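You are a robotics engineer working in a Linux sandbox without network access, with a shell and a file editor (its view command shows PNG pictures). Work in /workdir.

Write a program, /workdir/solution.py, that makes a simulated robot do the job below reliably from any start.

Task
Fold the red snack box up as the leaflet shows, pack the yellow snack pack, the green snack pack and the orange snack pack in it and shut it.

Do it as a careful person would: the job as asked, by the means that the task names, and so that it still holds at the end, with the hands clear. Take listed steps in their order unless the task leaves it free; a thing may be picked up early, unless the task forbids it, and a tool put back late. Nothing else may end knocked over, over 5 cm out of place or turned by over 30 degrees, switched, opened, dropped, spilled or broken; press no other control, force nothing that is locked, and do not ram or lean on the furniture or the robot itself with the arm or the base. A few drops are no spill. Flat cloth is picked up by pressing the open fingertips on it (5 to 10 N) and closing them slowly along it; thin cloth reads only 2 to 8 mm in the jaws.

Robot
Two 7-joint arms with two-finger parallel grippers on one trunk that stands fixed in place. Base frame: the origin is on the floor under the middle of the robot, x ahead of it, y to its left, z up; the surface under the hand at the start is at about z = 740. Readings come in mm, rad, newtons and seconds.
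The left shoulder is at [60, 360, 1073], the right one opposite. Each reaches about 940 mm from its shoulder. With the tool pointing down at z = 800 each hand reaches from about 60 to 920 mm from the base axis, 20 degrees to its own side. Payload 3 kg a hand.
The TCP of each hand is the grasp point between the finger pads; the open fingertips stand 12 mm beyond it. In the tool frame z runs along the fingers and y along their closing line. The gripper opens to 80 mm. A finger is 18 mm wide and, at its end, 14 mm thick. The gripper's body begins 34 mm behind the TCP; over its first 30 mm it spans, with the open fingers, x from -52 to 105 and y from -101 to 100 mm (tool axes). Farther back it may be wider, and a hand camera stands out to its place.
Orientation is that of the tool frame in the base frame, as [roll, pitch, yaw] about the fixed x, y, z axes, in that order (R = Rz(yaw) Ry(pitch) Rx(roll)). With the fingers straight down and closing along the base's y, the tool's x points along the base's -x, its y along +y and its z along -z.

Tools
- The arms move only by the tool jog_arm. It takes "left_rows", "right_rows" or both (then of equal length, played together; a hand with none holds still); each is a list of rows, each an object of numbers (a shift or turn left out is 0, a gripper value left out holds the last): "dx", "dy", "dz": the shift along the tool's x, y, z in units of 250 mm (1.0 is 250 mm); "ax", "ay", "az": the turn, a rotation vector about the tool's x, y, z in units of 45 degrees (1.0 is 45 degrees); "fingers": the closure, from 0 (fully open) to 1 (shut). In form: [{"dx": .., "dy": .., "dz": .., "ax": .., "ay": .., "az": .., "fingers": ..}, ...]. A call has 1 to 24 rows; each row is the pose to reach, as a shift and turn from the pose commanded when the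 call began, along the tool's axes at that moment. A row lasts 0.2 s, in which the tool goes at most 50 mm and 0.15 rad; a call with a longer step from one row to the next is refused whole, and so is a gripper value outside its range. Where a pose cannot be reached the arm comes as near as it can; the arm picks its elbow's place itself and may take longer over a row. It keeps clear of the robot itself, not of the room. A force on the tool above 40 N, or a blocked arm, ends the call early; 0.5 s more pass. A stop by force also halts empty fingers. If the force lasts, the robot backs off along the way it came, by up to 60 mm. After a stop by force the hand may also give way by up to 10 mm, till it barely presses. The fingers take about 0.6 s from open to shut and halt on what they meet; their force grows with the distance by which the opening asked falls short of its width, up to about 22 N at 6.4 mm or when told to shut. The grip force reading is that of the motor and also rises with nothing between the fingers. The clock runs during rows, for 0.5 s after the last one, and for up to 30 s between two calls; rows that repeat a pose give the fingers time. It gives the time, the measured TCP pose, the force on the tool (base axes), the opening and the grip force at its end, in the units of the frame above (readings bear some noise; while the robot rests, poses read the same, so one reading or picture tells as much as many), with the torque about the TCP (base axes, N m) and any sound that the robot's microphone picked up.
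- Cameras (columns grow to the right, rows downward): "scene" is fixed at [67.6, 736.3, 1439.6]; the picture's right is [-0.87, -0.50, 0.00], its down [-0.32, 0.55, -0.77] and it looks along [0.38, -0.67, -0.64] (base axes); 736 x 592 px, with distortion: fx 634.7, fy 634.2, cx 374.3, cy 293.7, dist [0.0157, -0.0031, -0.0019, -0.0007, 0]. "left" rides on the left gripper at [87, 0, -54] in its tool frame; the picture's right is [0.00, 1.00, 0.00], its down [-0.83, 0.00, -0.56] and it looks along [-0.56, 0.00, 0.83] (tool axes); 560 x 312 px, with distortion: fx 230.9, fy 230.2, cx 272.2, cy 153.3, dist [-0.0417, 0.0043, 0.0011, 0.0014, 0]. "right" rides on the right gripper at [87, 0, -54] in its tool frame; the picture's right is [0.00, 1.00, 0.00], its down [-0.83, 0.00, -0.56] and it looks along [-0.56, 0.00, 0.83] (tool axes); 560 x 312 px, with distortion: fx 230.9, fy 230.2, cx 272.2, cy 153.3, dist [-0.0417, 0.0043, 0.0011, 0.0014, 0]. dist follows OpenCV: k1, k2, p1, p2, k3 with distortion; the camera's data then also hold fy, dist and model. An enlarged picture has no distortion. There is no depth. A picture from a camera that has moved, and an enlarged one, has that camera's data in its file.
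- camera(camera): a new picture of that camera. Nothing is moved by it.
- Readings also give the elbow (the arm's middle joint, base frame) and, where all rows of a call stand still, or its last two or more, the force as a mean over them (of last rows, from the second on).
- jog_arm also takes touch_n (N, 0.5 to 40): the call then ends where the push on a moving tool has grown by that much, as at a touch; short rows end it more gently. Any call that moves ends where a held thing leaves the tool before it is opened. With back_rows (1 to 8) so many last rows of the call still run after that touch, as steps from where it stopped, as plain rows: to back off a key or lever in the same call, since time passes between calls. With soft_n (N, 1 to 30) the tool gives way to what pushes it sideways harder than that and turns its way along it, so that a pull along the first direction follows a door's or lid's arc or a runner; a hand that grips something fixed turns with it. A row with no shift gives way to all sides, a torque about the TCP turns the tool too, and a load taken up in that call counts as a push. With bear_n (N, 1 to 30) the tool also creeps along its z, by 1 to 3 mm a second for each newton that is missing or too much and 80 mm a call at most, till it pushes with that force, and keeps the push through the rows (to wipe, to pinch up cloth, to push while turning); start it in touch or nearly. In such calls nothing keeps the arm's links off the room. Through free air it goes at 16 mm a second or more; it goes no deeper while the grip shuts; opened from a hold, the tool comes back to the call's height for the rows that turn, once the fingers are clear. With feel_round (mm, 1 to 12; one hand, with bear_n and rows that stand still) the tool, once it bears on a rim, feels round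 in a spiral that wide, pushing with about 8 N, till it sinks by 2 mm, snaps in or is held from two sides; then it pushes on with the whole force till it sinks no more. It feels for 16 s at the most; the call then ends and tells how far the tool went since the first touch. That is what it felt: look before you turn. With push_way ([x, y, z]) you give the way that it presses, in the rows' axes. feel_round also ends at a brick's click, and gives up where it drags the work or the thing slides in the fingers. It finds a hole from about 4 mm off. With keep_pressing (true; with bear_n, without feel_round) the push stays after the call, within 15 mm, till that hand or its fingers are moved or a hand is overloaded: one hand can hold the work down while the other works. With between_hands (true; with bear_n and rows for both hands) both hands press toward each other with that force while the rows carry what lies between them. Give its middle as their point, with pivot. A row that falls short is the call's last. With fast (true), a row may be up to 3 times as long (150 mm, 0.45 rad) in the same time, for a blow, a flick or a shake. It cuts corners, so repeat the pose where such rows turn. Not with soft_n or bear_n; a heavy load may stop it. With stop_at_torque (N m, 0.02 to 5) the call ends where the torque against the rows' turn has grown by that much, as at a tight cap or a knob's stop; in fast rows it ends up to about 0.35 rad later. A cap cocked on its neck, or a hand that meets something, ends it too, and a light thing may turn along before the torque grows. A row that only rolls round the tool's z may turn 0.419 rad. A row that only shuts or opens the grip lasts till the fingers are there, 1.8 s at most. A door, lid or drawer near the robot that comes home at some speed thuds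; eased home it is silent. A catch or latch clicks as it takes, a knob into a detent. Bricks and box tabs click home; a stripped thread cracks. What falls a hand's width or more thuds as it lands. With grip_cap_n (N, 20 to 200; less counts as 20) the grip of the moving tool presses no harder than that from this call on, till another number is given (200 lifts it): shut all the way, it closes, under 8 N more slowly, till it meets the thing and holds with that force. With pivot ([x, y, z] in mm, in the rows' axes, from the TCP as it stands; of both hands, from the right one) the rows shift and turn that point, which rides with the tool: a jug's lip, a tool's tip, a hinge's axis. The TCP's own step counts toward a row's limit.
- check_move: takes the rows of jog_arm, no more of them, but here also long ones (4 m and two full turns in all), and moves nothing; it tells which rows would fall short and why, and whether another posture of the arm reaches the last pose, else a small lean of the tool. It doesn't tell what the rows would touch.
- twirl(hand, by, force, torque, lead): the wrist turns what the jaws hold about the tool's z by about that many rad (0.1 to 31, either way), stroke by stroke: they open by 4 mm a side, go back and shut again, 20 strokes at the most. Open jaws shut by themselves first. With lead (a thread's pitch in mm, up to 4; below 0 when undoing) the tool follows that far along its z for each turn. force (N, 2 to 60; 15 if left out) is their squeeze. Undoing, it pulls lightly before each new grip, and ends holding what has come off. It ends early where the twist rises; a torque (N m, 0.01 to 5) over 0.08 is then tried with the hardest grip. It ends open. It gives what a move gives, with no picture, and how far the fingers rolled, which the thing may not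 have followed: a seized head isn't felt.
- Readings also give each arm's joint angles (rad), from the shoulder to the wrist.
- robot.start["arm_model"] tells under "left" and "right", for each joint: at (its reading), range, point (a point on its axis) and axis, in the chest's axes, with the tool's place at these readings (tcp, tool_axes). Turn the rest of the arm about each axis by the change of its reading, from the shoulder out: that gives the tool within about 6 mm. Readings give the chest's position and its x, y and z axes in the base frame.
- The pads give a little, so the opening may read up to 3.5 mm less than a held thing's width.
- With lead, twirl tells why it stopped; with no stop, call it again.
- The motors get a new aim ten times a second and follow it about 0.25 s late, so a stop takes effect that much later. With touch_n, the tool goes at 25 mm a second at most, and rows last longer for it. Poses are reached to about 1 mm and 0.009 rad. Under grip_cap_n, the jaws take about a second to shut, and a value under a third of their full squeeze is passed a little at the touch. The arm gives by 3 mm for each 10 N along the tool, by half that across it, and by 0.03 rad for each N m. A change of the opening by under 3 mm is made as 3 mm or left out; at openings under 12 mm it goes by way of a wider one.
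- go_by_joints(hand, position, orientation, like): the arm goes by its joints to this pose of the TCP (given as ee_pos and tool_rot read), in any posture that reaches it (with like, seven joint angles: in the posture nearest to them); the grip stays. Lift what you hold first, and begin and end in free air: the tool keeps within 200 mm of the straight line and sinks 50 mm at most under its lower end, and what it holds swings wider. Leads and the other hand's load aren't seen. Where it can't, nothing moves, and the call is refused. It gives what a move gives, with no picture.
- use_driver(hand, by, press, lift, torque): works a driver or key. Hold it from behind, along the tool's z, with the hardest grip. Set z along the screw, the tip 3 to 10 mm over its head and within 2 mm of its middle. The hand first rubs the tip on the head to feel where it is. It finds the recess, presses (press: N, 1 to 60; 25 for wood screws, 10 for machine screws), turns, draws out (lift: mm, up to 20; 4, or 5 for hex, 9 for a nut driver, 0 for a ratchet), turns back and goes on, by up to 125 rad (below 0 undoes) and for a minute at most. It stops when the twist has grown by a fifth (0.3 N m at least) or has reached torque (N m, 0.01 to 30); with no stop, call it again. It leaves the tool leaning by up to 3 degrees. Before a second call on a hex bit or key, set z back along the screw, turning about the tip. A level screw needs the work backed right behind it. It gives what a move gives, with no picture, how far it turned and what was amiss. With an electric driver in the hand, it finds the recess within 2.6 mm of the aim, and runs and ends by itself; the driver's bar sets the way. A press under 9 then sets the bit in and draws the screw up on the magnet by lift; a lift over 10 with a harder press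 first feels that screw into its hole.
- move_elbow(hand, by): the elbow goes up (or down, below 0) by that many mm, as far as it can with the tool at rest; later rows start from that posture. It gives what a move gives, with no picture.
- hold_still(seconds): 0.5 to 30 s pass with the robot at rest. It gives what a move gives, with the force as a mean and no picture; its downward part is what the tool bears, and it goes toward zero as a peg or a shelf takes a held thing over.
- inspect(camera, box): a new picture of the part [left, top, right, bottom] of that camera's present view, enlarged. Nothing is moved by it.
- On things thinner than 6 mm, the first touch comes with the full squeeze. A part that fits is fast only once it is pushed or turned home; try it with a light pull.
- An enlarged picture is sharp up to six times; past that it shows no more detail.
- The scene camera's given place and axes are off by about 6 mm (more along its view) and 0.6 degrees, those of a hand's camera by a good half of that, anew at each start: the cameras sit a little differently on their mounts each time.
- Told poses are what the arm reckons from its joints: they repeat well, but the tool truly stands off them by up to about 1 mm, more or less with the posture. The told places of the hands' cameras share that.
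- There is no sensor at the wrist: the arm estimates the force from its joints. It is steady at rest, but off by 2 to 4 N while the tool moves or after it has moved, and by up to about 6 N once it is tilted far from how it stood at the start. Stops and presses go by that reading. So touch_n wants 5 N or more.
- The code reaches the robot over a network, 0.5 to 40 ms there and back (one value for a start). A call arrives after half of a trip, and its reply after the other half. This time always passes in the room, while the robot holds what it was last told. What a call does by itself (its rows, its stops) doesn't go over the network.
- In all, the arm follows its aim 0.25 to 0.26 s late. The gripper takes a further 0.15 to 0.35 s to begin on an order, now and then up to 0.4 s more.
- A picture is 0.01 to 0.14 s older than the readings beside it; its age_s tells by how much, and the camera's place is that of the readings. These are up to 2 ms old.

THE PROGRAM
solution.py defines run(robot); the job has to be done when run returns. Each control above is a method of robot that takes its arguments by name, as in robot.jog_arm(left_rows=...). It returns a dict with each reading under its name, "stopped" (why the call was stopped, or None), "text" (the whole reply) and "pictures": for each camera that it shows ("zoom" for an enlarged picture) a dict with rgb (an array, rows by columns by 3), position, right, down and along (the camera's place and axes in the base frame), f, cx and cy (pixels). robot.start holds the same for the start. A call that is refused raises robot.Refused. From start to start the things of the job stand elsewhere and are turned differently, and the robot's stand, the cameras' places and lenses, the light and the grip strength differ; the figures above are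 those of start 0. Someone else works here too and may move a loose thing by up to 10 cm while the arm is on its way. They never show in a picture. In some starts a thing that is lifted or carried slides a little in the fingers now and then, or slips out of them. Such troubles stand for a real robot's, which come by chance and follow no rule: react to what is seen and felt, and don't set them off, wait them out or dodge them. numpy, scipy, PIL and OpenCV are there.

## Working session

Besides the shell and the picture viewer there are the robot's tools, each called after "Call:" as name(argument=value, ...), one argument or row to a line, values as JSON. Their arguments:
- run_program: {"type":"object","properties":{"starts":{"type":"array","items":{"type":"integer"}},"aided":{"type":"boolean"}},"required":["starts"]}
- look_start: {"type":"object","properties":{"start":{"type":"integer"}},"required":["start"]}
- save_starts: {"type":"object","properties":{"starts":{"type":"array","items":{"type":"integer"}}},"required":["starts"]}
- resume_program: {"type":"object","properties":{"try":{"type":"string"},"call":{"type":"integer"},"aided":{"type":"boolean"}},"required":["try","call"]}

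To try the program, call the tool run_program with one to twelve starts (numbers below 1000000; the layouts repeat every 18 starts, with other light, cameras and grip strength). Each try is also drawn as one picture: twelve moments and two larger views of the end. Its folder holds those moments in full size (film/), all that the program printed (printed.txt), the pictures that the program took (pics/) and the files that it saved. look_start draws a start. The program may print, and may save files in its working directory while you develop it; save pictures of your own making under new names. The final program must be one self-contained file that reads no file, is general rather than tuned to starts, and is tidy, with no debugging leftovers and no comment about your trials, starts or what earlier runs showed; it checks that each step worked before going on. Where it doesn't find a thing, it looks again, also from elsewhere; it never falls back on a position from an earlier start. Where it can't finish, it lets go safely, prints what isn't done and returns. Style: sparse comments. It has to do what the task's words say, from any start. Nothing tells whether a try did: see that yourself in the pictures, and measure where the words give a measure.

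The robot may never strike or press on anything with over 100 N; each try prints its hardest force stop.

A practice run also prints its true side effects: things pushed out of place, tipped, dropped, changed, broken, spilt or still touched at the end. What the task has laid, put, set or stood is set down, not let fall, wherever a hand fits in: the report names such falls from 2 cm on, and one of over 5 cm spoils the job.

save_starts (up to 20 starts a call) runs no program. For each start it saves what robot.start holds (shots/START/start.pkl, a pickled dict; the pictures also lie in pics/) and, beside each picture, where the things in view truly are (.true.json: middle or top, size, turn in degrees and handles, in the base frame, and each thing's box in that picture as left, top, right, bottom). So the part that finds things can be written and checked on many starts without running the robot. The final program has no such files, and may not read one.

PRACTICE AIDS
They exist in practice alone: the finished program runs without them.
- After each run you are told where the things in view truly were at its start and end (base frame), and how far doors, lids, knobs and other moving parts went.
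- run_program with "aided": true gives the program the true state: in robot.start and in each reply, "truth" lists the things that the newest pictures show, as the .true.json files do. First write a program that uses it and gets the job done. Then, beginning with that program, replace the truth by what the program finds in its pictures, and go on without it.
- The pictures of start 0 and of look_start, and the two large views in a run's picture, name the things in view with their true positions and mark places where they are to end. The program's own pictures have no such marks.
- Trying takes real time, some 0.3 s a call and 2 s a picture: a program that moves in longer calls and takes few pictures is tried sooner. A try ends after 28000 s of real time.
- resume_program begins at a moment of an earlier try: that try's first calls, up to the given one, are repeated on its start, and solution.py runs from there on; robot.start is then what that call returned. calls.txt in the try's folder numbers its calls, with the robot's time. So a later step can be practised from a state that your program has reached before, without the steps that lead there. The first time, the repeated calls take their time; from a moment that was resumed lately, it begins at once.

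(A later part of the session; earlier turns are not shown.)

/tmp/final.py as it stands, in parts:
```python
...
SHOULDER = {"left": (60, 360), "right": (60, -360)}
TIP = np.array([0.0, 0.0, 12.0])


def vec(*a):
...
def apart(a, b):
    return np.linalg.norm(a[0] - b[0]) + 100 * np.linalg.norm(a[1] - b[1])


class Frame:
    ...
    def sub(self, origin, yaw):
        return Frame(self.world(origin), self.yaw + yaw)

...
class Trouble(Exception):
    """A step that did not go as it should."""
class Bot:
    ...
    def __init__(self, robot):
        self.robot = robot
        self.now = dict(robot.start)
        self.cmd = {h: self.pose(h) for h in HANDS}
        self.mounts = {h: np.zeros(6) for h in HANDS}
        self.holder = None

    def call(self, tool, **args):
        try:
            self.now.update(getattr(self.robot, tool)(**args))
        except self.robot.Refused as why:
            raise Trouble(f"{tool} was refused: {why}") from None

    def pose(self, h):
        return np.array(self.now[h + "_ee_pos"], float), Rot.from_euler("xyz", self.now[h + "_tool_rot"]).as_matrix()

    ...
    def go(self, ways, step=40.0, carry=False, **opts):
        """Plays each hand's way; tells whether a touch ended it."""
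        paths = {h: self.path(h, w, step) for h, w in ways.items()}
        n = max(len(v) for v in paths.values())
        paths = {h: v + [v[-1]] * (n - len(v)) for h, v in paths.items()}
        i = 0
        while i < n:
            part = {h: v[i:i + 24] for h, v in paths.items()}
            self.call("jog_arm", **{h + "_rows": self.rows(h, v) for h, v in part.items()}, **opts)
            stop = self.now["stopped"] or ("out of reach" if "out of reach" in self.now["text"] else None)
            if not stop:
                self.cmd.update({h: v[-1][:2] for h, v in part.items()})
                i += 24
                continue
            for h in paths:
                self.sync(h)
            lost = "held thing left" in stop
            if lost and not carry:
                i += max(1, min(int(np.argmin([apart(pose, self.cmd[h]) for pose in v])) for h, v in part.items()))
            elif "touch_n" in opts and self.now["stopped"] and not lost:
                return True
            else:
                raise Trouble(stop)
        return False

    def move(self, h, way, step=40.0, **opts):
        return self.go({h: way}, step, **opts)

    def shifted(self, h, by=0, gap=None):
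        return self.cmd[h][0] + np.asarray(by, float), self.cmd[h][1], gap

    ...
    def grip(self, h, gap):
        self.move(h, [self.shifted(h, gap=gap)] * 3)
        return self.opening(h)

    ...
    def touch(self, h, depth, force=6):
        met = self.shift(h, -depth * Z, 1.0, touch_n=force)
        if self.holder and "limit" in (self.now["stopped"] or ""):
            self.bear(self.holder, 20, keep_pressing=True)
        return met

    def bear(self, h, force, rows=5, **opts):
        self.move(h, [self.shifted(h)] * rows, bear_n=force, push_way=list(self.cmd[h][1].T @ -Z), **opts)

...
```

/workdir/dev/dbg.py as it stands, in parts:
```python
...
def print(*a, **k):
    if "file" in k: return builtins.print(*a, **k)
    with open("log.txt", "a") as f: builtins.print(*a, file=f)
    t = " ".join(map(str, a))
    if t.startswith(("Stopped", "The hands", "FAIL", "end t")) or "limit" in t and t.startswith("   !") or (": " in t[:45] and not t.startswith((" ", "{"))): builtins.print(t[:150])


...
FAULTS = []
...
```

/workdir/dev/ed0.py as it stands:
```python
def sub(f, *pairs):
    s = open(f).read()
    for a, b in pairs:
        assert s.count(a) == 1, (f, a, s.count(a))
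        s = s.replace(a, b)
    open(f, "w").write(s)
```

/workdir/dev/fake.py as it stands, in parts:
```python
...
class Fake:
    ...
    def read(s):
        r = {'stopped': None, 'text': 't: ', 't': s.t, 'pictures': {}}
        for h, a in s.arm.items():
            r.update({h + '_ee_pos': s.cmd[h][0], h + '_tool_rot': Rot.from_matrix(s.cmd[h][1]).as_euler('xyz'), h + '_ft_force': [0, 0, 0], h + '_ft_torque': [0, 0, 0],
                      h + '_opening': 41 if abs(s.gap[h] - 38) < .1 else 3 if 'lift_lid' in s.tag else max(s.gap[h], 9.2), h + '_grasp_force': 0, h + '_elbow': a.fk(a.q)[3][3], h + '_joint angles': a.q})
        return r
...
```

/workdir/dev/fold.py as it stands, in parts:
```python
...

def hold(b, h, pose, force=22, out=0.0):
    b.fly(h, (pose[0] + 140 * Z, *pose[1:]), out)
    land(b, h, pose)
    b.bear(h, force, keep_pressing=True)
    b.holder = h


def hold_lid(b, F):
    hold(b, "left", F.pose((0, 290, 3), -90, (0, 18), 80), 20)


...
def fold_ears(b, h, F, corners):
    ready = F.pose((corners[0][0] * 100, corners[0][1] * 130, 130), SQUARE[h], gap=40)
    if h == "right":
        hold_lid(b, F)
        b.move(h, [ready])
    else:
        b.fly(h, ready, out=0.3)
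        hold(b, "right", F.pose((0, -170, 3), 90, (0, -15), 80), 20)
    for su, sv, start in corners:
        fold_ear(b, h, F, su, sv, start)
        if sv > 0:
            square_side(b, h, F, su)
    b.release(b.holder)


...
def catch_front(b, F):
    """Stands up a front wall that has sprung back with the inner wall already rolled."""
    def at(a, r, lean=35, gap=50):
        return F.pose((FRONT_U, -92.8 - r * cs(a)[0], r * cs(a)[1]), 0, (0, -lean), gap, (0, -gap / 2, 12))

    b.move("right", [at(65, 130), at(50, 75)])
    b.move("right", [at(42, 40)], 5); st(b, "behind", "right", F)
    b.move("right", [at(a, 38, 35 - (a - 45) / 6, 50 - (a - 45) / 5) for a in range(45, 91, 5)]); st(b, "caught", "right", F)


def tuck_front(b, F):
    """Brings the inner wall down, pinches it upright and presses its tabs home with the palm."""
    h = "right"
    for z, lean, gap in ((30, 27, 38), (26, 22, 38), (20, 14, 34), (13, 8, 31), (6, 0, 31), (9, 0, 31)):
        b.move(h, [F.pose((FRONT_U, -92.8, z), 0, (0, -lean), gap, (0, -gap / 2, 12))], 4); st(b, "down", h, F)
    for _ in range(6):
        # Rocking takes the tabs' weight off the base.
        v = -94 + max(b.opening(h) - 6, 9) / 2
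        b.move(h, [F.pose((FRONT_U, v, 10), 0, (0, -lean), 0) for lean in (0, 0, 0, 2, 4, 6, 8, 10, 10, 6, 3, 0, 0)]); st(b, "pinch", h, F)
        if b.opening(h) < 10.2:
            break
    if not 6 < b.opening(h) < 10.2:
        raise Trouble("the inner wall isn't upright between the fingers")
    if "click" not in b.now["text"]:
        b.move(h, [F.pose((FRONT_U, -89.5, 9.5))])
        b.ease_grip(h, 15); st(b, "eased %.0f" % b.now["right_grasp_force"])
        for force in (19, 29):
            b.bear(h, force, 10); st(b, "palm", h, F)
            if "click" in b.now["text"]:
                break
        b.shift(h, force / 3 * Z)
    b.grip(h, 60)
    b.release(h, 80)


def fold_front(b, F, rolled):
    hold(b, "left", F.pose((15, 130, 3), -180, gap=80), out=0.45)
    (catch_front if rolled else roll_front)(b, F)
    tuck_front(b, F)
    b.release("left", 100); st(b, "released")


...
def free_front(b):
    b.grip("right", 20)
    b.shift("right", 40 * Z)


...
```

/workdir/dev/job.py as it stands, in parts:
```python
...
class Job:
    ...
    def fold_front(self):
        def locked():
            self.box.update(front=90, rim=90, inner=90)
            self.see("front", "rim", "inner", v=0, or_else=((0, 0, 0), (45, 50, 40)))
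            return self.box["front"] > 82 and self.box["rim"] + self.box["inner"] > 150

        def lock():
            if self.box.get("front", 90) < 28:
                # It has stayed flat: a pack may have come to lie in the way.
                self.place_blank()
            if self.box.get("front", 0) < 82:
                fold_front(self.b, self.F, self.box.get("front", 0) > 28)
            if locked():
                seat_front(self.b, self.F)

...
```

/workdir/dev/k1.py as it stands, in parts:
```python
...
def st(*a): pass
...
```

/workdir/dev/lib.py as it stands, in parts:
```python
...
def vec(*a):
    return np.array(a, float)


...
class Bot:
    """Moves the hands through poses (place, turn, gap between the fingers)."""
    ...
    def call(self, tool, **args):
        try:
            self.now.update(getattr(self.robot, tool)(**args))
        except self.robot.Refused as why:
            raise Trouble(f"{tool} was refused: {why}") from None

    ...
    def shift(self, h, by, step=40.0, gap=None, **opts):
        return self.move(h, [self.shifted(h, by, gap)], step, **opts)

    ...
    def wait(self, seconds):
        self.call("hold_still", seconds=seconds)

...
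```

```bash
cd /workdir/runs; for s in 108 109 110; do echo $s; awk 'NR>=30 && NR<=100 {printf "%d:%.1f%s ", $1, $2-p, ($4=="jog_arm"?"":substr($4,1,1)); } {p=$2} END {print ""}' 070_start$s/calls.txt; done; grep -h -B3 -A2 "passed its limit" 06[3-8]*/log.txt | cut -c1-220 | head -70
```

```text
108
30:1.9 31:2.3 32:1.6 33:2.3 34:1.2 35:1.4 36:1.5g 37:0.0c 38:1.9 39:2.5 40:1.5 41:1.3 42:1.2 43:1.3 44:1.5g 45:0.0c 46:4.5g 47:1.3 48:2.2 49:1.5 50:3.7 51:1.4 52:2.5 53:1.8 54:2.7 55:2.6 56:2.8 57:5.3 58:3.9 59:3.5h 60:3.3 61:1.1 62:1.7 63:3.5g 64:1.7 65:1.4 66:4.4g 67:0.1c 68:2.9g 69:3.9g 70:1.4 71:2.7 72:1.5 73:1.7 74:2.3 75:2.1 76:1.5 77:1.3 78:1.1 79:1.2 80:1.7 81:3.9g 82:1.2 83:2.9g 84:1.7 85:0.0c 86:2.9g 87:4.0g 88:1.3 89:2.8 90:1.5 91:1.7 92:2.4 93:1.7 94:2.7 95:1.7 96:2.8 97:5.3 98:3.9 99:3.5h 100:3.2 
109
30:1.9 31:2.5 32:1.5 33:2.5 34:1.1 35:1.4 36:1.5g 37:0.0c 38:2.0 39:2.7 40:1.5 41:1.4 42:1.1 43:1.5 44:1.5g 45:0.0c 46:4.4g 47:1.4 48:2.5 49:1.5 50:3.3 51:1.3 52:2.5 53:1.8 54:2.7 55:1.9 56:2.7 57:5.4 58:3.9 59:3.5h 60:3.2 61:1.1 62:1.7 63:3.5g 64:2.0 65:1.3 66:4.4g 67:0.1c 68:3.5g 69:3.9g 70:1.4 71:2.3 72:1.5 73:1.8 74:2.4 75:1.7 76:0.9 77:1.6 78:1.1 79:1.1 80:1.1 81:1.8 82:3.8g 83:1.3 84:3.1g 85:1.7 86:0.0c 87:3.6g 88:3.9g 89:1.3 90:2.8 91:1.6 92:1.7 93:2.5 94:1.8 95:2.7 96:1.7 97:2.7 98:5.4 99:3.9 100:3.5h 
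110
30:1.9 31:2.4 32:1.5 33:3.0 34:1.1 35:1.4 36:1.6g 37:0.0c 38:4.8g 39:1.3 40:2.5 41:1.5 42:3.7 43:1.5 44:2.6 45:1.7 46:2.8 47:1.9 48:2.7 49:5.4 50:3.9 51:3.6h 52:3.1 53:1.1 54:2.0 55:3.7g 56:1.9 57:1.4 58:4.8g 59:0.0c 60:3.1g 61:3.8g 62:1.5 63:2.8 64:1.5 65:1.8 66:2.4 67:1.7 68:2.8 69:1.7 70:2.7 71:5.4 72:3.9 73:3.5h 74:3.2 75:1.1 76:2.0 77:3.8g 78:1.1 79:5.3g 80:1.8 81:0.0c 82:4.5g 83:1.3 84:2.1 85:1.6 86:4.0 87:1.7 88:1.9 89:5.4 90:1.1 91:4.6h 92:1.0 93:2.3 94:1.5 95:1.0 96:3.5 97:2.0 98:5.3 99:1.7 100:4.6h 
PACKS#24 y [  2. -40.] err [-1.  1.] -1 | g [-1.  3.] err [-1.  1.] -0 | o [ -34. -295.] err [ 5. -0.] 1
PACKS#25 y [  2. -40.] err [-1.  1.] -1 | g [-1.  3.] err [-1.  1.] -0 | o [ -37. -294.] err [2. 1.] 0
offset 0 72
   ! t=508.5 stopped in row 12 (right hand): the force on the tool passed its limit at 40 N  L[ 0.2 -0.6 -0.8] R[ 0.3 -0.5  1.7]
down t=508 [ 0.1 -1.   0.3] F[ 0.3 -0.5  1.7] gap 71.8/0N box 483,90,753 y-1 t0  bw~-0
grip 41.3 11N t=511 [ 0.2 -1.2  3.7] F[-0.8 -0.7 -0.3] gap 41.3/11N box 483,90,753 y-1 t0  bw~-0
--
PACKS#9 y [  87. -296.] err [ 2. -3.] -1 | g [ 178. -314.] err [-2.  1.] 0 | o [   8. -290.] err [1. 0.] 1
goal [392.  150.  752.6] 0.0
SEE#10 l share 1.00 at 444.9 163.4 0.1 err -0.1 0.4 0.1 
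   ! t=50.7 stopped in row 10 (left hand): the force on the tool passed its limit at 40 N  L[-0.6  1.8 -2.7] R[0.  0.4 1. ]
draw the blank clear: stopped in row 10 (left hand): the force on the tool passed its limit at 40 N (the readings are from after the stop); the commanded pose is now the measured one
FAIL call 33 t=51 box 397,154,753 y0 t0 
SEE#11 l share 1.00 at 397.1 153.8 -0.0 err 0.1 -0.2 -0.0 
--
in z0=-0.0 t=334 [ -11.4 -207.3    0.1] F[ 1.8 -8.5  2.7] gap 0.0/27N box 400,155,753 y-1 t0 
52 t=338 [ -12.  -157.4   62. ] F[-0.3 -0.2  3.2] gap 0.0/27N box 400,155,753 y-1 t0 WT=15
out t=340 [ -11.5 -219.4    8.2] F[-0.8 -1.1  1.7] gap 0.0/28N box 400,155,753 y-1 t0 
   ! t=342.6 stopped in row 9 (left hand): the force on the tool passed its limit at 45 N  L[ 0.  -0.2 -2.5] R[0.9 0.3 0.1]
lock the front wall: stopped in row 9 (left hand): the force on the tool passed its limit at 45 N (the readings are from after the stop); the commanded pose is now the measured one
FAIL call 157 t=343 box 401,158,754 y-1 t0 FW=4 WT=18 IW=2
SEE#17 l share 0.85 at 400.0 158.5 -0.6 err 0.0 0.5 0.4 FW=2(1)
--
PACKS#25 o [ -64. -288.] err [2. 1.] -1 | y [  2. -39.] err [0. 3.] -0 | g [0. 5.] err [1. 1.] -0
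PACKS#26 y [  2. -39.] err [0. 3.] -0 | g [0. 5.] err [1. 1.] -0 | o [ -66. -288.] err [0. 1.] -0
offset 0 72
   ! t=533.5 stopped in row 12 (right hand): the force on the tool passed its limit at 40 N  L[-0.1  0.4 -0.5] R[-0.4 -1.5  0.4]
down t=534 [-0.4 -1.2 -0.2] F[-0.4 -1.5  0.4] gap 72.0/0N box 395,131,753 y-1 t0  bw~-0
grip 41.2 8N t=536 [-0.5 -0.7  3.9] F[-0.1 -1.6 -1.4] gap 41.2/8N box 395,131,753 y-1 t0  bw~-0
--
PACKS#30 o [ -46. -319.] err [3. 5.] -1 | y [ -3. -33.] err [-1.  6.] -1 | g [-1.  4.] err [-1.  2.] 0
PACKS#31 y [ -3. -33.] err [-1.  6.] -1 | g [-1.  4.] err [-1.  2.] 0 | o [ -48. -323.] err [2. 2.] -0
offset 0 72
   ! t=551.7 stopped in row 12 (right hand): the force on the tool passed its limit at 40 N  L[-1.6  0.6 -0.9] R[0.1 1.5 3. ]
down t=552 [ 0.1  0.5 -0.1] F[0.1 1.5 3. ] gap 71.8/0N box 392,145,753 y0 t0  bw~-0
grip 40.8 15N t=554 [-0.2  0.1  3.9] F[ 1.1 -0.7  1.9] gap 40.8/15N box 392,145,753 y0 t0  bw~-0
--
SEE#15 l share 0.97 at 404.7 114.9 -1.1 err 0.7 -0.1 -0.1 nS=93(92) fS=91(91)
EARS nFE=89(90) nBE=89(89) fFE=89(89) fBE=89(89)
=== lock the front wall call 144 t=308
   ! t=325.1 stopped in row 7 (right hand): the force on the tool passed its limit at 40 N  L[ 1.6 -1.6  1. ] R[-0.1  1.5  1.4]
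lock the front wall: stopped in row 7 (right hand): the force on the tool passed its limit at 40 N (the readings are from after the stop); the commanded pose is now the measured one
FAIL call 151 t=325 box 404,116,753 y-1 t0 
   ! t=327.6 stopped in row 1 (left hand): the force on the tool passed its limit at 40 N  L[1.3 0.7 0. ] R[0.4 0.5 0.2]
SEE#16 l share 0.81 at 406.5 138.3 -1.4 err 0.5 0.3 -0.4 FW=96(0)
seat t=354 [-45.7 -82.7  47. ] F[-2.8 -2.9 14.8] gap 0.0/29N box 406,138,753 y-1 t0 
--
dragged t=52 [396.  243.  754.9] F[ 6.8  1.5 15.3] gap 79.9/0N box 399,212,753 y-1 t0 
SEE#11 l share 1.00 at 398.4 212.4 -1.0 err 0.4 0.4 -0.0 
=== fold the sides call 37 t=56
   ! t=75.5 stopped in row 6 (left hand): the force on the tool passed its limit at 40 N  L[0.  0.4 0.9] R[-0.5  0.4 -0.1]
stand the near side up: stopped in row 6 (left hand): the force on the tool passed its limit at 40 N (the readings are from after the stop); the commanded pose is now the measured one
FAIL call 45 t=76 box 400,211,753 y-1 t0 
SEE#12 l share 1.00 at 400.3 211.8 -1.2 err 0.3 0.8 -0.2 nS=-1(-0) nFE=-0(0) nBE=0(0)
```

```bash
cd /workdir/runs/070_start111; ls pics/*.png | tail -12 | xargs -n1 basename | paste -sd' '; python3 - <<'EOF'
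import cv2, glob, numpy as np
f = sorted(glob.glob('pics/*_left.png') + glob.glob('pics/*_right.png'))
f = [x for x in f if int(x[5:8]) >= 229][:8]
print(f)
ims = [cv2.imread(x) for x in f]
for x, im in zip(f, ims): cv2.putText(im, x[5:], (5, 20), 0, 0.6, (255, 255, 255), 2)
while len(ims) % 2: ims.append(ims[0] * 0)
cv2.imwrite('/tmp/m.png', np.vstack([np.hstack(ims[i:i + 2]) for i in range(0, len(ims), 2)]))
EOF
```

```text
163_left.png 189_left.png 229_left.png 230_left.png 246_left.png 249_right.png 261_left.png 263_left.png 265_left.png 267_left.png 269_left.png 271_left.png
['pics/229_left.png', 'pics/230_left.png', 'pics/246_left.png', 'pics/249_right.png', 'pics/261_left.png', 'pics/263_left.png', 'pics/265_left.png', 'pics/267_left.png']
```

View /tmp/m.png

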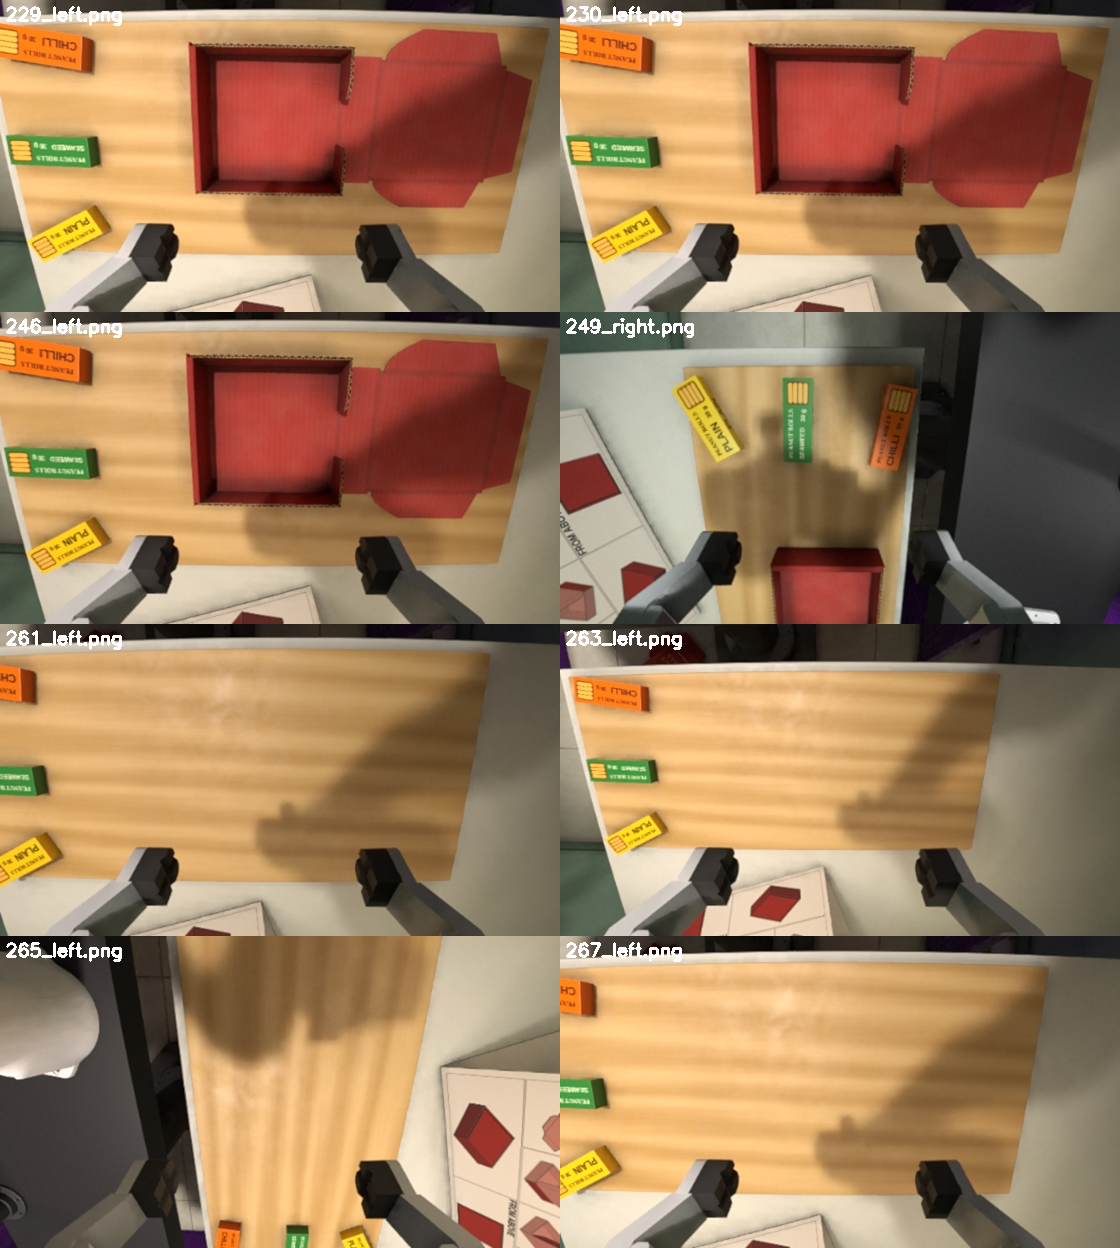

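```bash
cd /workdir/dev && cp ../solution.py old/final1.py && cat lib.py > ../solution.py && cat >> ../solution.py <<'EOF'
Bot.trace = lambda *a: None
import time
def series(b, tag, n, dt=0.1):
    out = []
    for _ in range(n):
        time.sleep(dt); b.call("camera", camera="left")
        out.append("%.0f/%.1f" % (np.linalg.norm(b.now["right_ft_force"]), b.now["right_ee_pos"][2] - 760))
    print(tag, "t=%.1f" % b.now["t"], " ".join(out))
def run(robot):
    b = Bot(robot)
    print("start", b.now["t"], b.now["right_ft_force"])
    series(b, "before", 8)
    for k in range(2):
        b.shift("left", -10 * Z, 1.0, touch_n=6)
        print(b.now["text"][:260].replace("\n", " "), b.now["right_ft_force"], b.now["left_ft_force"])
        series(b, "after touch", 24)
        b.shift("left", 6 * Z)
EOF
python3 -m py_compile ../solution.py
```

```text
(no output)
```

Call:
resume_program(
  try="070_start108",
  call=74,
)

```text
start 108: the program ran to its end; ended at 148 s after 60 calls; force stops 0; side effects: order is still touched; picture: runs/071_start108/film.png
truly, at the start (base frame, mm): red snack box middle [435.0, 100.0, 753.0], turned -6.0 degrees; yellow snack pack middle [572.0, -180.0, 762.0], turned -95.0 degrees; red snack box inside top [435.0, 102.0, 755.0], turned -6.0 degrees; green snack pack middle [419.0, -254.0, 762.0], turned -88.0 degrees; orange snack pack middle [360.0, -230.0, 762.0], turned -89.0 degrees; order box leaflet middle [758.0, 45.0, 873.0], turned -79.0 degrees; red snack box right back ear middle [556.0, 205.0, 753.0], turned to 0.0 degrees (shut 90.0, open 0.0); red snack box right lid wing middle [558.0, 320.0, 753.0], turned to 0.0 degrees (shut 90.0, open 0.0); red snack box right side middle [545.0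, 90.0, 753.0], turned to 0.0 degrees (shut 90.0, open 0.0); red snack box back wall middle [446.0, 216.0, 753.0], turned to -0.0 degrees (shut 90.0, open 0.0); red snack box lid middle [457.0, 327.0, 753.0], turned to 0.0 degrees (shut 90.0, open 0.0); red snack box inner wall middle [418.0, -71.0, 753.0], turned to 0.0 degrees (shut 90.0, open 0.0); order box board middle [445.0, 70.0, 746.0], turned -90.0 degrees; red snack box wall top middle [421.0, -43.0, 753.0], turned to -0.0 degrees (shut 90.0, open 0.0); red snack box lid flap middle [467.0, 432.0, 753.0], turned to 0.0 degrees (shut 90.0, open 0.0); red snack box right front ear middle [534.0, -27.0, 753.0], turned to -0.0 degrees (shut 90.0, open 0.0)
truly, at the end (base frame, mm): red snack box middle [396.0, 114.0, 753.0], turned -3.0 degrees; yellow snack pack middle [572.0, -180.0, 762.0], turned -95.0 degrees; red snack box inside top [396.0, 116.0, 755.0], turned -3.0 degrees; green snack pack middle [419.0, -254.0, 762.0], turned -88.0 degrees; orange snack pack middle [360.0, -230.0, 762.0], turned -89.0 degrees; red snack box left side middle [310.0, 119.0, 778.0], turned to 91.9 degrees (shut 90.0, open 0.0); red snack box right side middle [507.0, 108.0, 754.0], turned to 1.4 degrees (shut 90.0, open 0.0); red snack box left front ear middle [286.0, 9.0, 779.0], turned to -38.3 degrees (shut 90.0, open 0.0); red snack box right front ear middle [500.0, -9.0, 754.0], turned to 0.0 degrees (shut 90.0, open 0.0); red snack box front wall middle [390.0, -2.0, 754.0], turned to 0.1 degrees (shut 90.0, open 0.0); order box board middle [445.0, 70.0, 746.0], turned -90.0 degrees; red snack box wall top middle [388.0, -29.0, 754.0], turned to -0.0 degrees (shut 90.0, open 0.0); red snack box left back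 ear middle [299.0, 230.0, 779.0], turned to -39.0 degrees (shut 90.0, open 0.0); red snack box inner wall middle [387.0, -57.0, 754.0], turned to -0.0 degrees (shut 90.0, open 0.0); red snack box right back ear middle [513.0, 224.0, 754.0], turned to 0.0 degrees (shut 90.0, open 0.0); red snack box back wall middle [402.0, 231.0, 753.0], turned to 0.0 degrees (shut 90.0, open 0.0)
truly, parts that move: red snack box right back ear turns from 90 (shut) to 0 (open) degrees: 0 at the start, 0 to 0 on the way, 0 at the end; red snack box right lid wing turns from 90 (shut) to 0 (open) degrees: 0 at the start, 0 to 0.1 on the way, 0.1 at the end; red snack box right side turns from 90 (shut) to 0 (open) degrees: 0 at the start, 0 to 1.4 on the way, 1.4 at the end; red snack box back wall turns from 90 (shut) to 0 (open) degrees: -0 at the start, -0 to -0 on the way, 0 at the end; red snack box lid turns from 90 (shut) to 0 (open) degrees: 0 at the start, 0 to 0 on the way, -0 at the end; red snack box inner wall turns from 90 (shut) to 0 (open) degrees: 0 at the start, 0 to 0 on the way, -0 at the end; red snack box wall top turns from 90 (shut) to 0 (open) degrees: -0 at the start, -0 to -0 on the way, -0 at the end; red snack box lid flap turns from 90 (shut) to 0 (open) degrees: 0 at the start, 0 to 0 on the way, 0 at the end
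start 136.6 [-1.1, -3.6, 21.4]
before t=136.6 22/8.9 22/8.9 22/8.9 22/8.9 22/8.9 22/8.9 22/8.9 22/8.9
t: 138.8 left_ee_pos: [550.5, 75.6, 764.1] left_tool_rot: [-3.141, 0.0, 1.52] left_ft_force: [1.5, -0.4, 0.9] left_ft_torque: [0.05, 0.16, 0.04] left_opening: 0.0 left_grasp_force: 28.6 left_joint angles: [-0.241, 0.806, 0.728, 2.053, -0.923, 0.646, -0.497] le [-0.8, -3.4, 21.2] [1.5, -0.4, 0.9]
after touch t=138.8 21/8.9 21/8.9 21/8.9 21/8.9 21/8.9 21/8.9 21/8.9 21/8.9 21/8.9 21/8.9 21/8.9 21/8.9 21/8.9 21/8.9 21/8.9 21/8.9 21/8.9 21/8.9 21/8.9 21/8.9 21/8.9 21/8.9 21/8.9 21/8.9
t: 144.7 left_ee_pos: [550.4, 75.8, 764.2] left_tool_rot: [-3.141, 0.0, 1.52] left_ft_force: [-1.5, 0.1, -0.3] left_ft_torque: [0.01, -0.19, 0.08] left_opening: 0.0 left_grasp_force: 29.5 left_joint angles: [-0.239, 0.805, 0.728, 2.053, -0.92, 0.646, -0.499] l [-0.6, -3.0, 21.1] [-1.5, 0.1, -0.3]
after touch t=144.7 21/8.9 21/8.9 21/8.9 21/8.9 21/8.9 21/8.9 21/8.9 21/8.9 21/8.9 21/8.9 21/8.9 21/8.9 21/8.9 21/8.9 21/8.9 21/8.9 21/8.9 21/8.9 21/8.9 21/8.9 21/8.9 21/8.9 21/8.9 21/8.9
```

```bash
cd /workdir/dev && cat lib.py > ../solution.py && cat >> ../solution.py <<'EOF'
Bot.trace = lambda *a: None
def show(b, tag):
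    n = b.now
    print(tag, "t=%.1f" % n["t"], "L", n["left_ee_pos"], n["left_ft_force"], "R", n["right_ee_pos"], n["right_ft_force"], n["right_ft_torque"])
    print("    ", " ".join(l for l in n["text"].split("\n") if not l.startswith(("t:", "left_", "right_", "chest")))[:420])
def run(robot):
    b = Bot(robot)
    show(b, "start")
    for k in range(3):
        b.wait(0.5); show(b, "wait")
    for k in range(6):
        try: b.shift("left", vec(-2.2, 0, 0.3 * (k == 0)))
        except Trouble as e: print(e)
        show(b, "in")
EOF
python3 -m py_compile ../solution.py
```

```text
(no output)
```

Call:
resume_program(
  try="070_start109",
  call=75,
)

```text
start 109: the program ran to its end; ended at 147 s after 9 calls; force stops 1, the hardest at 40 N; side effects: order is still touched; picture: runs/072_start109/film.png
truly, at the start (base frame, mm): red snack box middle [436.0, 122.0, 753.0], turned 0.0 degrees; yellow snack pack middle [595.0, -211.0, 762.0], turned 39.0 degrees; red snack box inside top [436.0, 123.0, 755.0], turned 0.0 degrees; green snack pack middle [434.0, -172.0, 762.0], turned -92.0 degrees; orange snack pack middle [322.0, -156.0, 762.0], turned -100.0 degrees; red snack box right side middle [547.0, 121.0, 753.0], turned to 0.0 degrees (shut 90.0, open 0.0); red snack box right back ear middle [548.0, 236.0, 753.0], turned to 0.0 degrees (shut 90.0, open 0.0); order box board middle [436.0, 128.0, 746.0], turned -90.0 degrees; red snack box back wall middle [437.0, 238.0, 753.0], turned to -0.0 degrees (shut 90.0, open 0.0); red snack box right front ear middle [546.0, 3.0, 753.0], turned to -0.0 degrees (shut 90.0, open 0.0); red snack box front wall middle [435.0, 5.0, 753.0], turned to -0.0 degrees (shut 90.0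, open 0.0); red snack box wall top middle [435.0, -23.0, 753.0], turned to -0.0 degrees (shut 90.0, open 0.0); red snack box left side middle [325.0, 122.0, 753.0], turned to 0.0 degrees (shut 90.0, open 0.0); red snack box right lid wing middle [539.0, 351.0, 753.0], turned to 0.0 degrees (shut 90.0, open 0.0); red snack box inner wall middle [435.0, -50.0, 753.0], turned to 0.0 degrees (shut 90.0, open 0.0); red snack box lid middle [438.0, 349.0, 753.0], turned to 0.0 degrees (shut 90.0, open 0.0)
truly, at the end (base frame, mm): red snack box middle [383.0, 146.0, 753.0], turned -2.0 degrees; yellow snack pack middle [595.0, -211.0, 762.0], turned 39.0 degrees; green snack pack middle [434.0, -172.0, 762.0], turned -92.0 degrees; orange snack pack middle [322.0, -156.0, 762.0], turned -100.0 degrees; red snack box right side middle [494.0, 141.0, 754.0], turned to 0.5 degrees (shut 90.0, open 0.0); red snack box left side middle [297.0, 149.0, 778.0], turned to 91.5 degrees (shut 90.0, open 0.0); red snack box front wall middle [378.0, 29.0, 754.0], turned to 0.2 degrees (shut 90.0, open 0.0); order box board middle [436.0, 128.0, 746.0], turned -90.0 degrees; red snack box right front ear middle [489.0, 24.0, 754.0], turned to 0.0 degrees (shut 90.0, open 0.0); red snack box left front ear middle [275.0, 39.0, 778.0], turned to -38.0 degrees (shut 90.0, open 0.0); red snack box wall top middle [377.0, 2.0, 754.0], turned to -0.0 degrees (shut 90.0, open 0.0); red snack box inner wall middle [376.0, -26.0, 754.0], turned to -0.0 degrees (shut 90.0, open 0.0); red snack box right back ear middle [499.0, 257.0, 754.0], turned to 0.0 degrees (shut 90.0, open 0.0); red snack box back wall middle [388.0, 262.0, 753.0], turned to -0.0 degrees (shut 90.0, open 0.0); red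 snack box left back ear middle [285.0, 260.0, 778.0], turned to -38.5 degrees (shut 90.0, open 0.0); red snack box lid middle [393.0, 373.0, 753.0], turned to 0.0 degrees (shut 90.0, open 0.0)
truly, parts that move: red snack box right side turns from 90 (shut) to 0 (open) degrees: 0 at the start, 0 to 2 on the way, 0.5 at the end; red snack box right back ear turns from 90 (shut) to 0 (open) degrees: 0 at the start, 0 to 0 on the way, 0 at the end; red snack box back wall turns from 90 (shut) to 0 (open) degrees: -0 at the start, -0 to -0 on the way, -0 at the end; red snack box right front ear turns from 90 (shut) to 0 (open) degrees: -0 at the start, -0 to -0 on the way, 0 at the end; red snack box front wall turns from 90 (shut) to 0 (open) degrees: -0 at the start, -0 to 0.6 on the way, 0.2 at the end; red snack box wall top turns from 90 (shut) to 0 (open) degrees: -0 at the start, -0 to -0 on the way, -0 at the end; red snack box left side turns from 90 (shut) to 0 (open) degrees: 0 at the start, 0 to 158.9 on the way, 91.5 at the end; red snack box right lid wing turns from 90 (shut) to 0 (open) degrees: 0 at the start, 0 to 0.2 on the way, 0.2 at the end
start t=139.5 L [542.3, 110.4, 765.3] [8.3, -1.1, -0.9] R [346.4, 115.3, 768.9] [-0.7, -2.2, 20.9] [-0.26, -0.02, 0.0]
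     left joints allow a turn about the tool's z of: [3.316, -3.84]
wait t=140.5 L [542.2, 110.5, 765.3] [8.3, -1.0, -1.2] R [346.3, 115.4, 768.9] [-1.1, -2.2, 20.9] [-0.24, -0.02, 0.04]
     
wait t=141.6 L [542.2, 110.6, 765.3] [8.2, -0.9, -1.2] R [346.2, 115.4, 768.9] [-1.1, -2.2, 20.9] [-0.24, -0.01, 0.05]
     
wait t=142.6 L [542.1, 110.6, 765.3] [8.1, -0.6, -1.1] R [346.2, 115.4, 768.9] [-1.3, -2.2, 20.8] [-0.24, -0.01, 0.03]
     
stopped in row 1 (right hand): the force on the tool passed its limit at 40 N (the readings are from after the stop); the commanded pose is now the measured one
in t=143.4 L [541.8, 110.7, 765.6] [-0.5, 1.9, -1.3] R [345.8, 115.3, 769.3] [-3.2, 1.6, 2.3] [0.05, -0.48, 0.04]
     left joints allow a turn about the tool's z of: [3.316, -3.84] stops so far: 1, the hardest at 40 N stopped in row 1 (right hand): the force on the tool passed its limit at 40 N (the readings are from after the stop); the commanded pose is now the measured one
in t=144.1 L [539.5, 111.0, 765.3] [0.6, 1.3, 0.0] R [345.7, 115.4, 769.3] [-3.0, 1.6, 1.5] [0.08, -0.49, 0.04]
     left joints allow a turn about the tool's z of: [3.316, -3.84] stops so far: 1, the hardest at 40 N
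in t=144.8 L [537.1, 110.7, 765.3] [-1.6, 0.3, -1.5] R [345.8, 115.5, 769.3] [-2.9, 1.7, 1.3] [0.09, -0.5, 0.04]
     left joints allow a turn about the tool's z of: [3.316, -3.84] stops so far: 1, the hardest at 40 N
in t=145.6 L [535.5, 111.0, 765.3] [-0.6, 1.0, -0.5] R [345.8, 115.4, 769.3] [-3.0, 1.7, 1.6] [0.08, -0.49, 0.03]
     left joints allow a turn about the tool's z of: [3.316, -3.84] stops so far: 1, the hardest at 40 N
in t=146.3 L [533.2, 111.1, 765.4] [-0.8, 1.2, 0.1] R [345.8, 115.4, 769.3] [-3.0, 1.7, 1.4] [0.09, -0.5, 0.04]
     left joints allow a turn about the tool's z of: [3.316, -3.84] stops so far: 1, the hardest at 40 N
in t=147.0 L [530.7, 110.8, 765.2] [-0.2, 1.6, -0.1] R [345.8, 115.4, 769.3] [-2.9, 1.7, 1.4] [0.09, -0.49, 0.04]
     left joints allow a turn about the tool's z of: [3.316, -3.84] stops so far: 1, the hardest at 40 N
```

```bash
cd /workdir/runs; for d in 05[35]* 06*; do [ -f $d/log.txt ] || continue; grep -q "=== lock" $d/log.txt || continue; echo -n "$d: "; grep -A1 HEARD $d/log.txt | grep -v '^--' | sed -E 's/ +HEARD heard: //; s/ t=.*//' | paste -sd' ' | cut -c1-110 | tr -d '\n'; echo " | pinch $(grep -c '^pinch t' $d/log.txt) palm $(grep -c '^palm' $d/log.txt)"; done; grep -h "^seat" 06[3489]*/log.txt | awk '{print $0}' | grep -oE "\[[^]]*\] F" | awk '{gsub(/[][]/," "); printf "%s ", $3}'; echo; grep -h "^pinched" 06[3489]*/log.txt | cut -d' ' -f2 | paste -sd' '
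```

```text
063_start2: click, click palm | pinch 2 palm 1
063_start3: click, click palm | pinch 2 palm 1
063_start5: click, click pinch | pinch 2 palm 0
063_start6: click, click pinch | pinch 2 palm 0
063_start7: click, click palm | pinch 1 palm 1
064_start1: click, click palm | pinch 2 palm 1
064_start10: click, click palm | pinch 1 palm 1
064_start11: click, click pinch | pinch 1 palm 0
064_start12:  | pinch 0 palm 0
064_start8: click, click pinch | pinch 1 palm 0
064_start9: click, click palm | pinch 1 palm 1
068_start12: click, click palm | pinch 1 palm 1
068_start13: click, click palm | pinch 1 palm 1
068_start14: click, click palm | pinch 1 palm 1
068_start15: click, click pinch | pinch 1 palm 0
068_start16: click, click palm | pinch 1 palm 1
068_start20: click, click pinch | pinch 1 palm 0
068_start23: click, click pinch | pinch 1 palm 0
069_start16: click, click palm | pinch 2 palm 1
51.9 51.9 52.6 52.4 51.7 52. 52.3 52.2 52.2 52. 52.1 52.1 52.2 52.3 51.9 51.8 47. 47.3 47. 47. 47.1 47.2 51.2 51.2 52.7 52.3 52.3 52.1 51.6 51.7 52.3 52.3 51.8 52. 52.2 52.7 51.7 51.6 52.1 52.5 52.6 52.8 
9.6 9.6 2.8 9.5 9.5 9.5 3.0 9.4 2.9 9.6 9.6 2.6 9.7 9.7 2.9 9.5 9.5 9.5 2.9 9.4 9.4 9.4 2.9 9.6 9.6 2.9 9.6 9.6 2.9 9.6 9.6 2.7 9.5 9.6 2.9 9.5 9.5 9.5 2.9 9.5 9.5 9.5 2.8 9.7 9.4 2.7 9.5 9.5 2.9 9.8 9.8 2.7 9.4
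```

```bash
cd /workdir/dev && cat > ed4.py <<'EOF'
from ed0 import sub
sub("lib.py",
('''TIP = np.array([0.0, 0.0, 12.0])
''', '''TIP = np.array([0.0, 0.0, 12.0])
HOLD_N = 20
'''),
('''        self.holder = None

    def call(self, tool, **args):
        try:
            self.now.update(getattr(self.robot, tool)(**args))
        except self.robot.Refused as why:
            raise Trouble(f"{tool} was refused: {why}") from None
''', '''        self.holder = None
        self.clicked = False

    def call(self, tool, **args):
        try:
            self.now.update(getattr(self.robot, tool)(**args))
        except self.robot.Refused as why:
            raise Trouble(f"{tool} was refused: {why}") from None
        self.clicked |= "click" in self.now["text"].partition("heard")[2]
'''),
('''        i = 0
        while i < n:
''', '''        holder = None if self.holder in ways else self.holder
        i = jolts = 0
        while i < n:
'''),
('''            stop = self.now["stopped"] or ("out of reach" if "out of reach" in self.now["text"] else None)
            if not stop:
''', '''            stop = self.now["stopped"] or ""
            if not stop and "out of reach" not in self.now["text"]:
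'''),
('''            lost = "held thing left" in stop
            if lost and not carry:
                i += max(1, min(int(np.argmin([apart(pose, self.cmd[h]) for pose in v])) for h, v in part.items()))
            elif "touch_n" in opts and self.now["stopped"] and not lost:
                return True
            else:
                raise Trouble(stop)
''', '''            if holder and "limit" in stop:
                # Any stop by force ends the push of the hand that holds the card down.
                self.bear(holder, HOLD_N, keep_pressing=True)
            lost, jolted = "held thing left" in stop, "limit" in stop and f"({holder} hand)" in stop
            jolts += jolted
            if lost and not carry or jolted and jolts <= 3:
                i += max(1, min(int(np.argmin([apart(pose, self.cmd[h]) for pose in v])) for h, v in part.items()))
            elif stop and "touch_n" in opts and not (lost or jolted):
                return True
            else:
                raise Trouble(stop or "out of reach")
'''),
('''        met = self.shift(h, -depth * Z, 1.0, touch_n=force)
        if self.holder and "limit" in (self.now["stopped"] or ""):
            self.bear(self.holder, 20, keep_pressing=True)
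        return met
''', '''        return self.shift(h, -depth * Z, 1.0, touch_n=force)
'''))
sub("fold.py",
('def hold(b, h, pose, force=22, out=0.0):', 'def hold(b, h, pose, out=0.0):'),
('    b.bear(h, force, keep_pressing=True)\n    b.holder = h', '    b.bear(h, HOLD_N, keep_pressing=True)\n    b.holder = h'),
('-90, (0, 18), 80), 20)', '-90, (0, 18), 80))'),
('90, (0, -15), 80), 20)', '90, (0, -15), 80))'),
('''    if "click" not in b.now["text"]:
''', '''    if not b.clicked:
'''),
('''            if "click" in b.now["text"]:
''', '''            if b.clicked:
'''),
('''4); st(b, "down", h, F)''', '''4); st(b, "down%d" % z, h, F)'''),
('''    """Stands up a front wall that has sprung back with the inner wall already rolled."""''',
 '''    """Takes up a front wall that isn't locked but has its inner wall already rolled."""'''),
('''def fold_front(b, F, rolled):
''', '''def fold_front(b, F, rolled):
    b.clicked = False
'''),
('''    b.grip("right", 20)
    b.shift("right", 40 * Z)
''', '''    b.grip("right", 20)
    b.move("right", [b.shifted("right", z * Z, gap) for z, gap in ((8, 20), (8, 80), (8, 80), (8, 80), (40, 80))])
'''))
sub("job.py",
('''            return self.box["front"] > 82 and self.box["rim"] + self.box["inner"] > 150
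''', '''            return self.b.clicked and self.box["front"] > 82 and self.box["rim"] + self.box["inner"] > 150
'''),
('''            if self.box.get("front", 0) < 82:
''', '''            if not self.b.clicked or self.box["front"] < 82:
'''))
EOF
python3 ed4.py && python3 fin.py /tmp/final.py && python3 - <<'EOF'
s=open('fake.py').read()
if 'click' not in s:
    s=s.replace("r = {'stopped': None, 'text': 't: ',","r = {'stopped': None, 'text': 't: heard: click' if 'ock' in s.tag else 't: ',")
    open('fake.py','w').write(s)
EOF
python3 k1.py 3 5 | cut -c1-260; ./b.sh '' '' 'pack the snacks'; cat >> ../solution.py <<'EOF'
FAULTS[:] = ["down9", "eased"]
EOF
tail -3 ../solution.py
```

```text
unused: []
undefined: []
1282 lines; 0 over 120; 0 over 130; semicolons: []
5 t=798 goal [566. 162. 752.] 0.0 [find-blank: R reach 7] [fold-ears/fold_earsr: R q7 3] [fold-flap/fold_lengthwise1: arms -1]
3 t=819 goal [384. 215. 752.] 0.0 [fold-sides: L out -8] [fold-ears/fold_earsr: arms 3, R q7 0] [fold-flap: L out -2]
        pickle.dump(LOG, open("views.pkl", "wb")); raise
UNTIL = 'pack the snacks'
FAULTS[:] = ["down9", "eased"]
```

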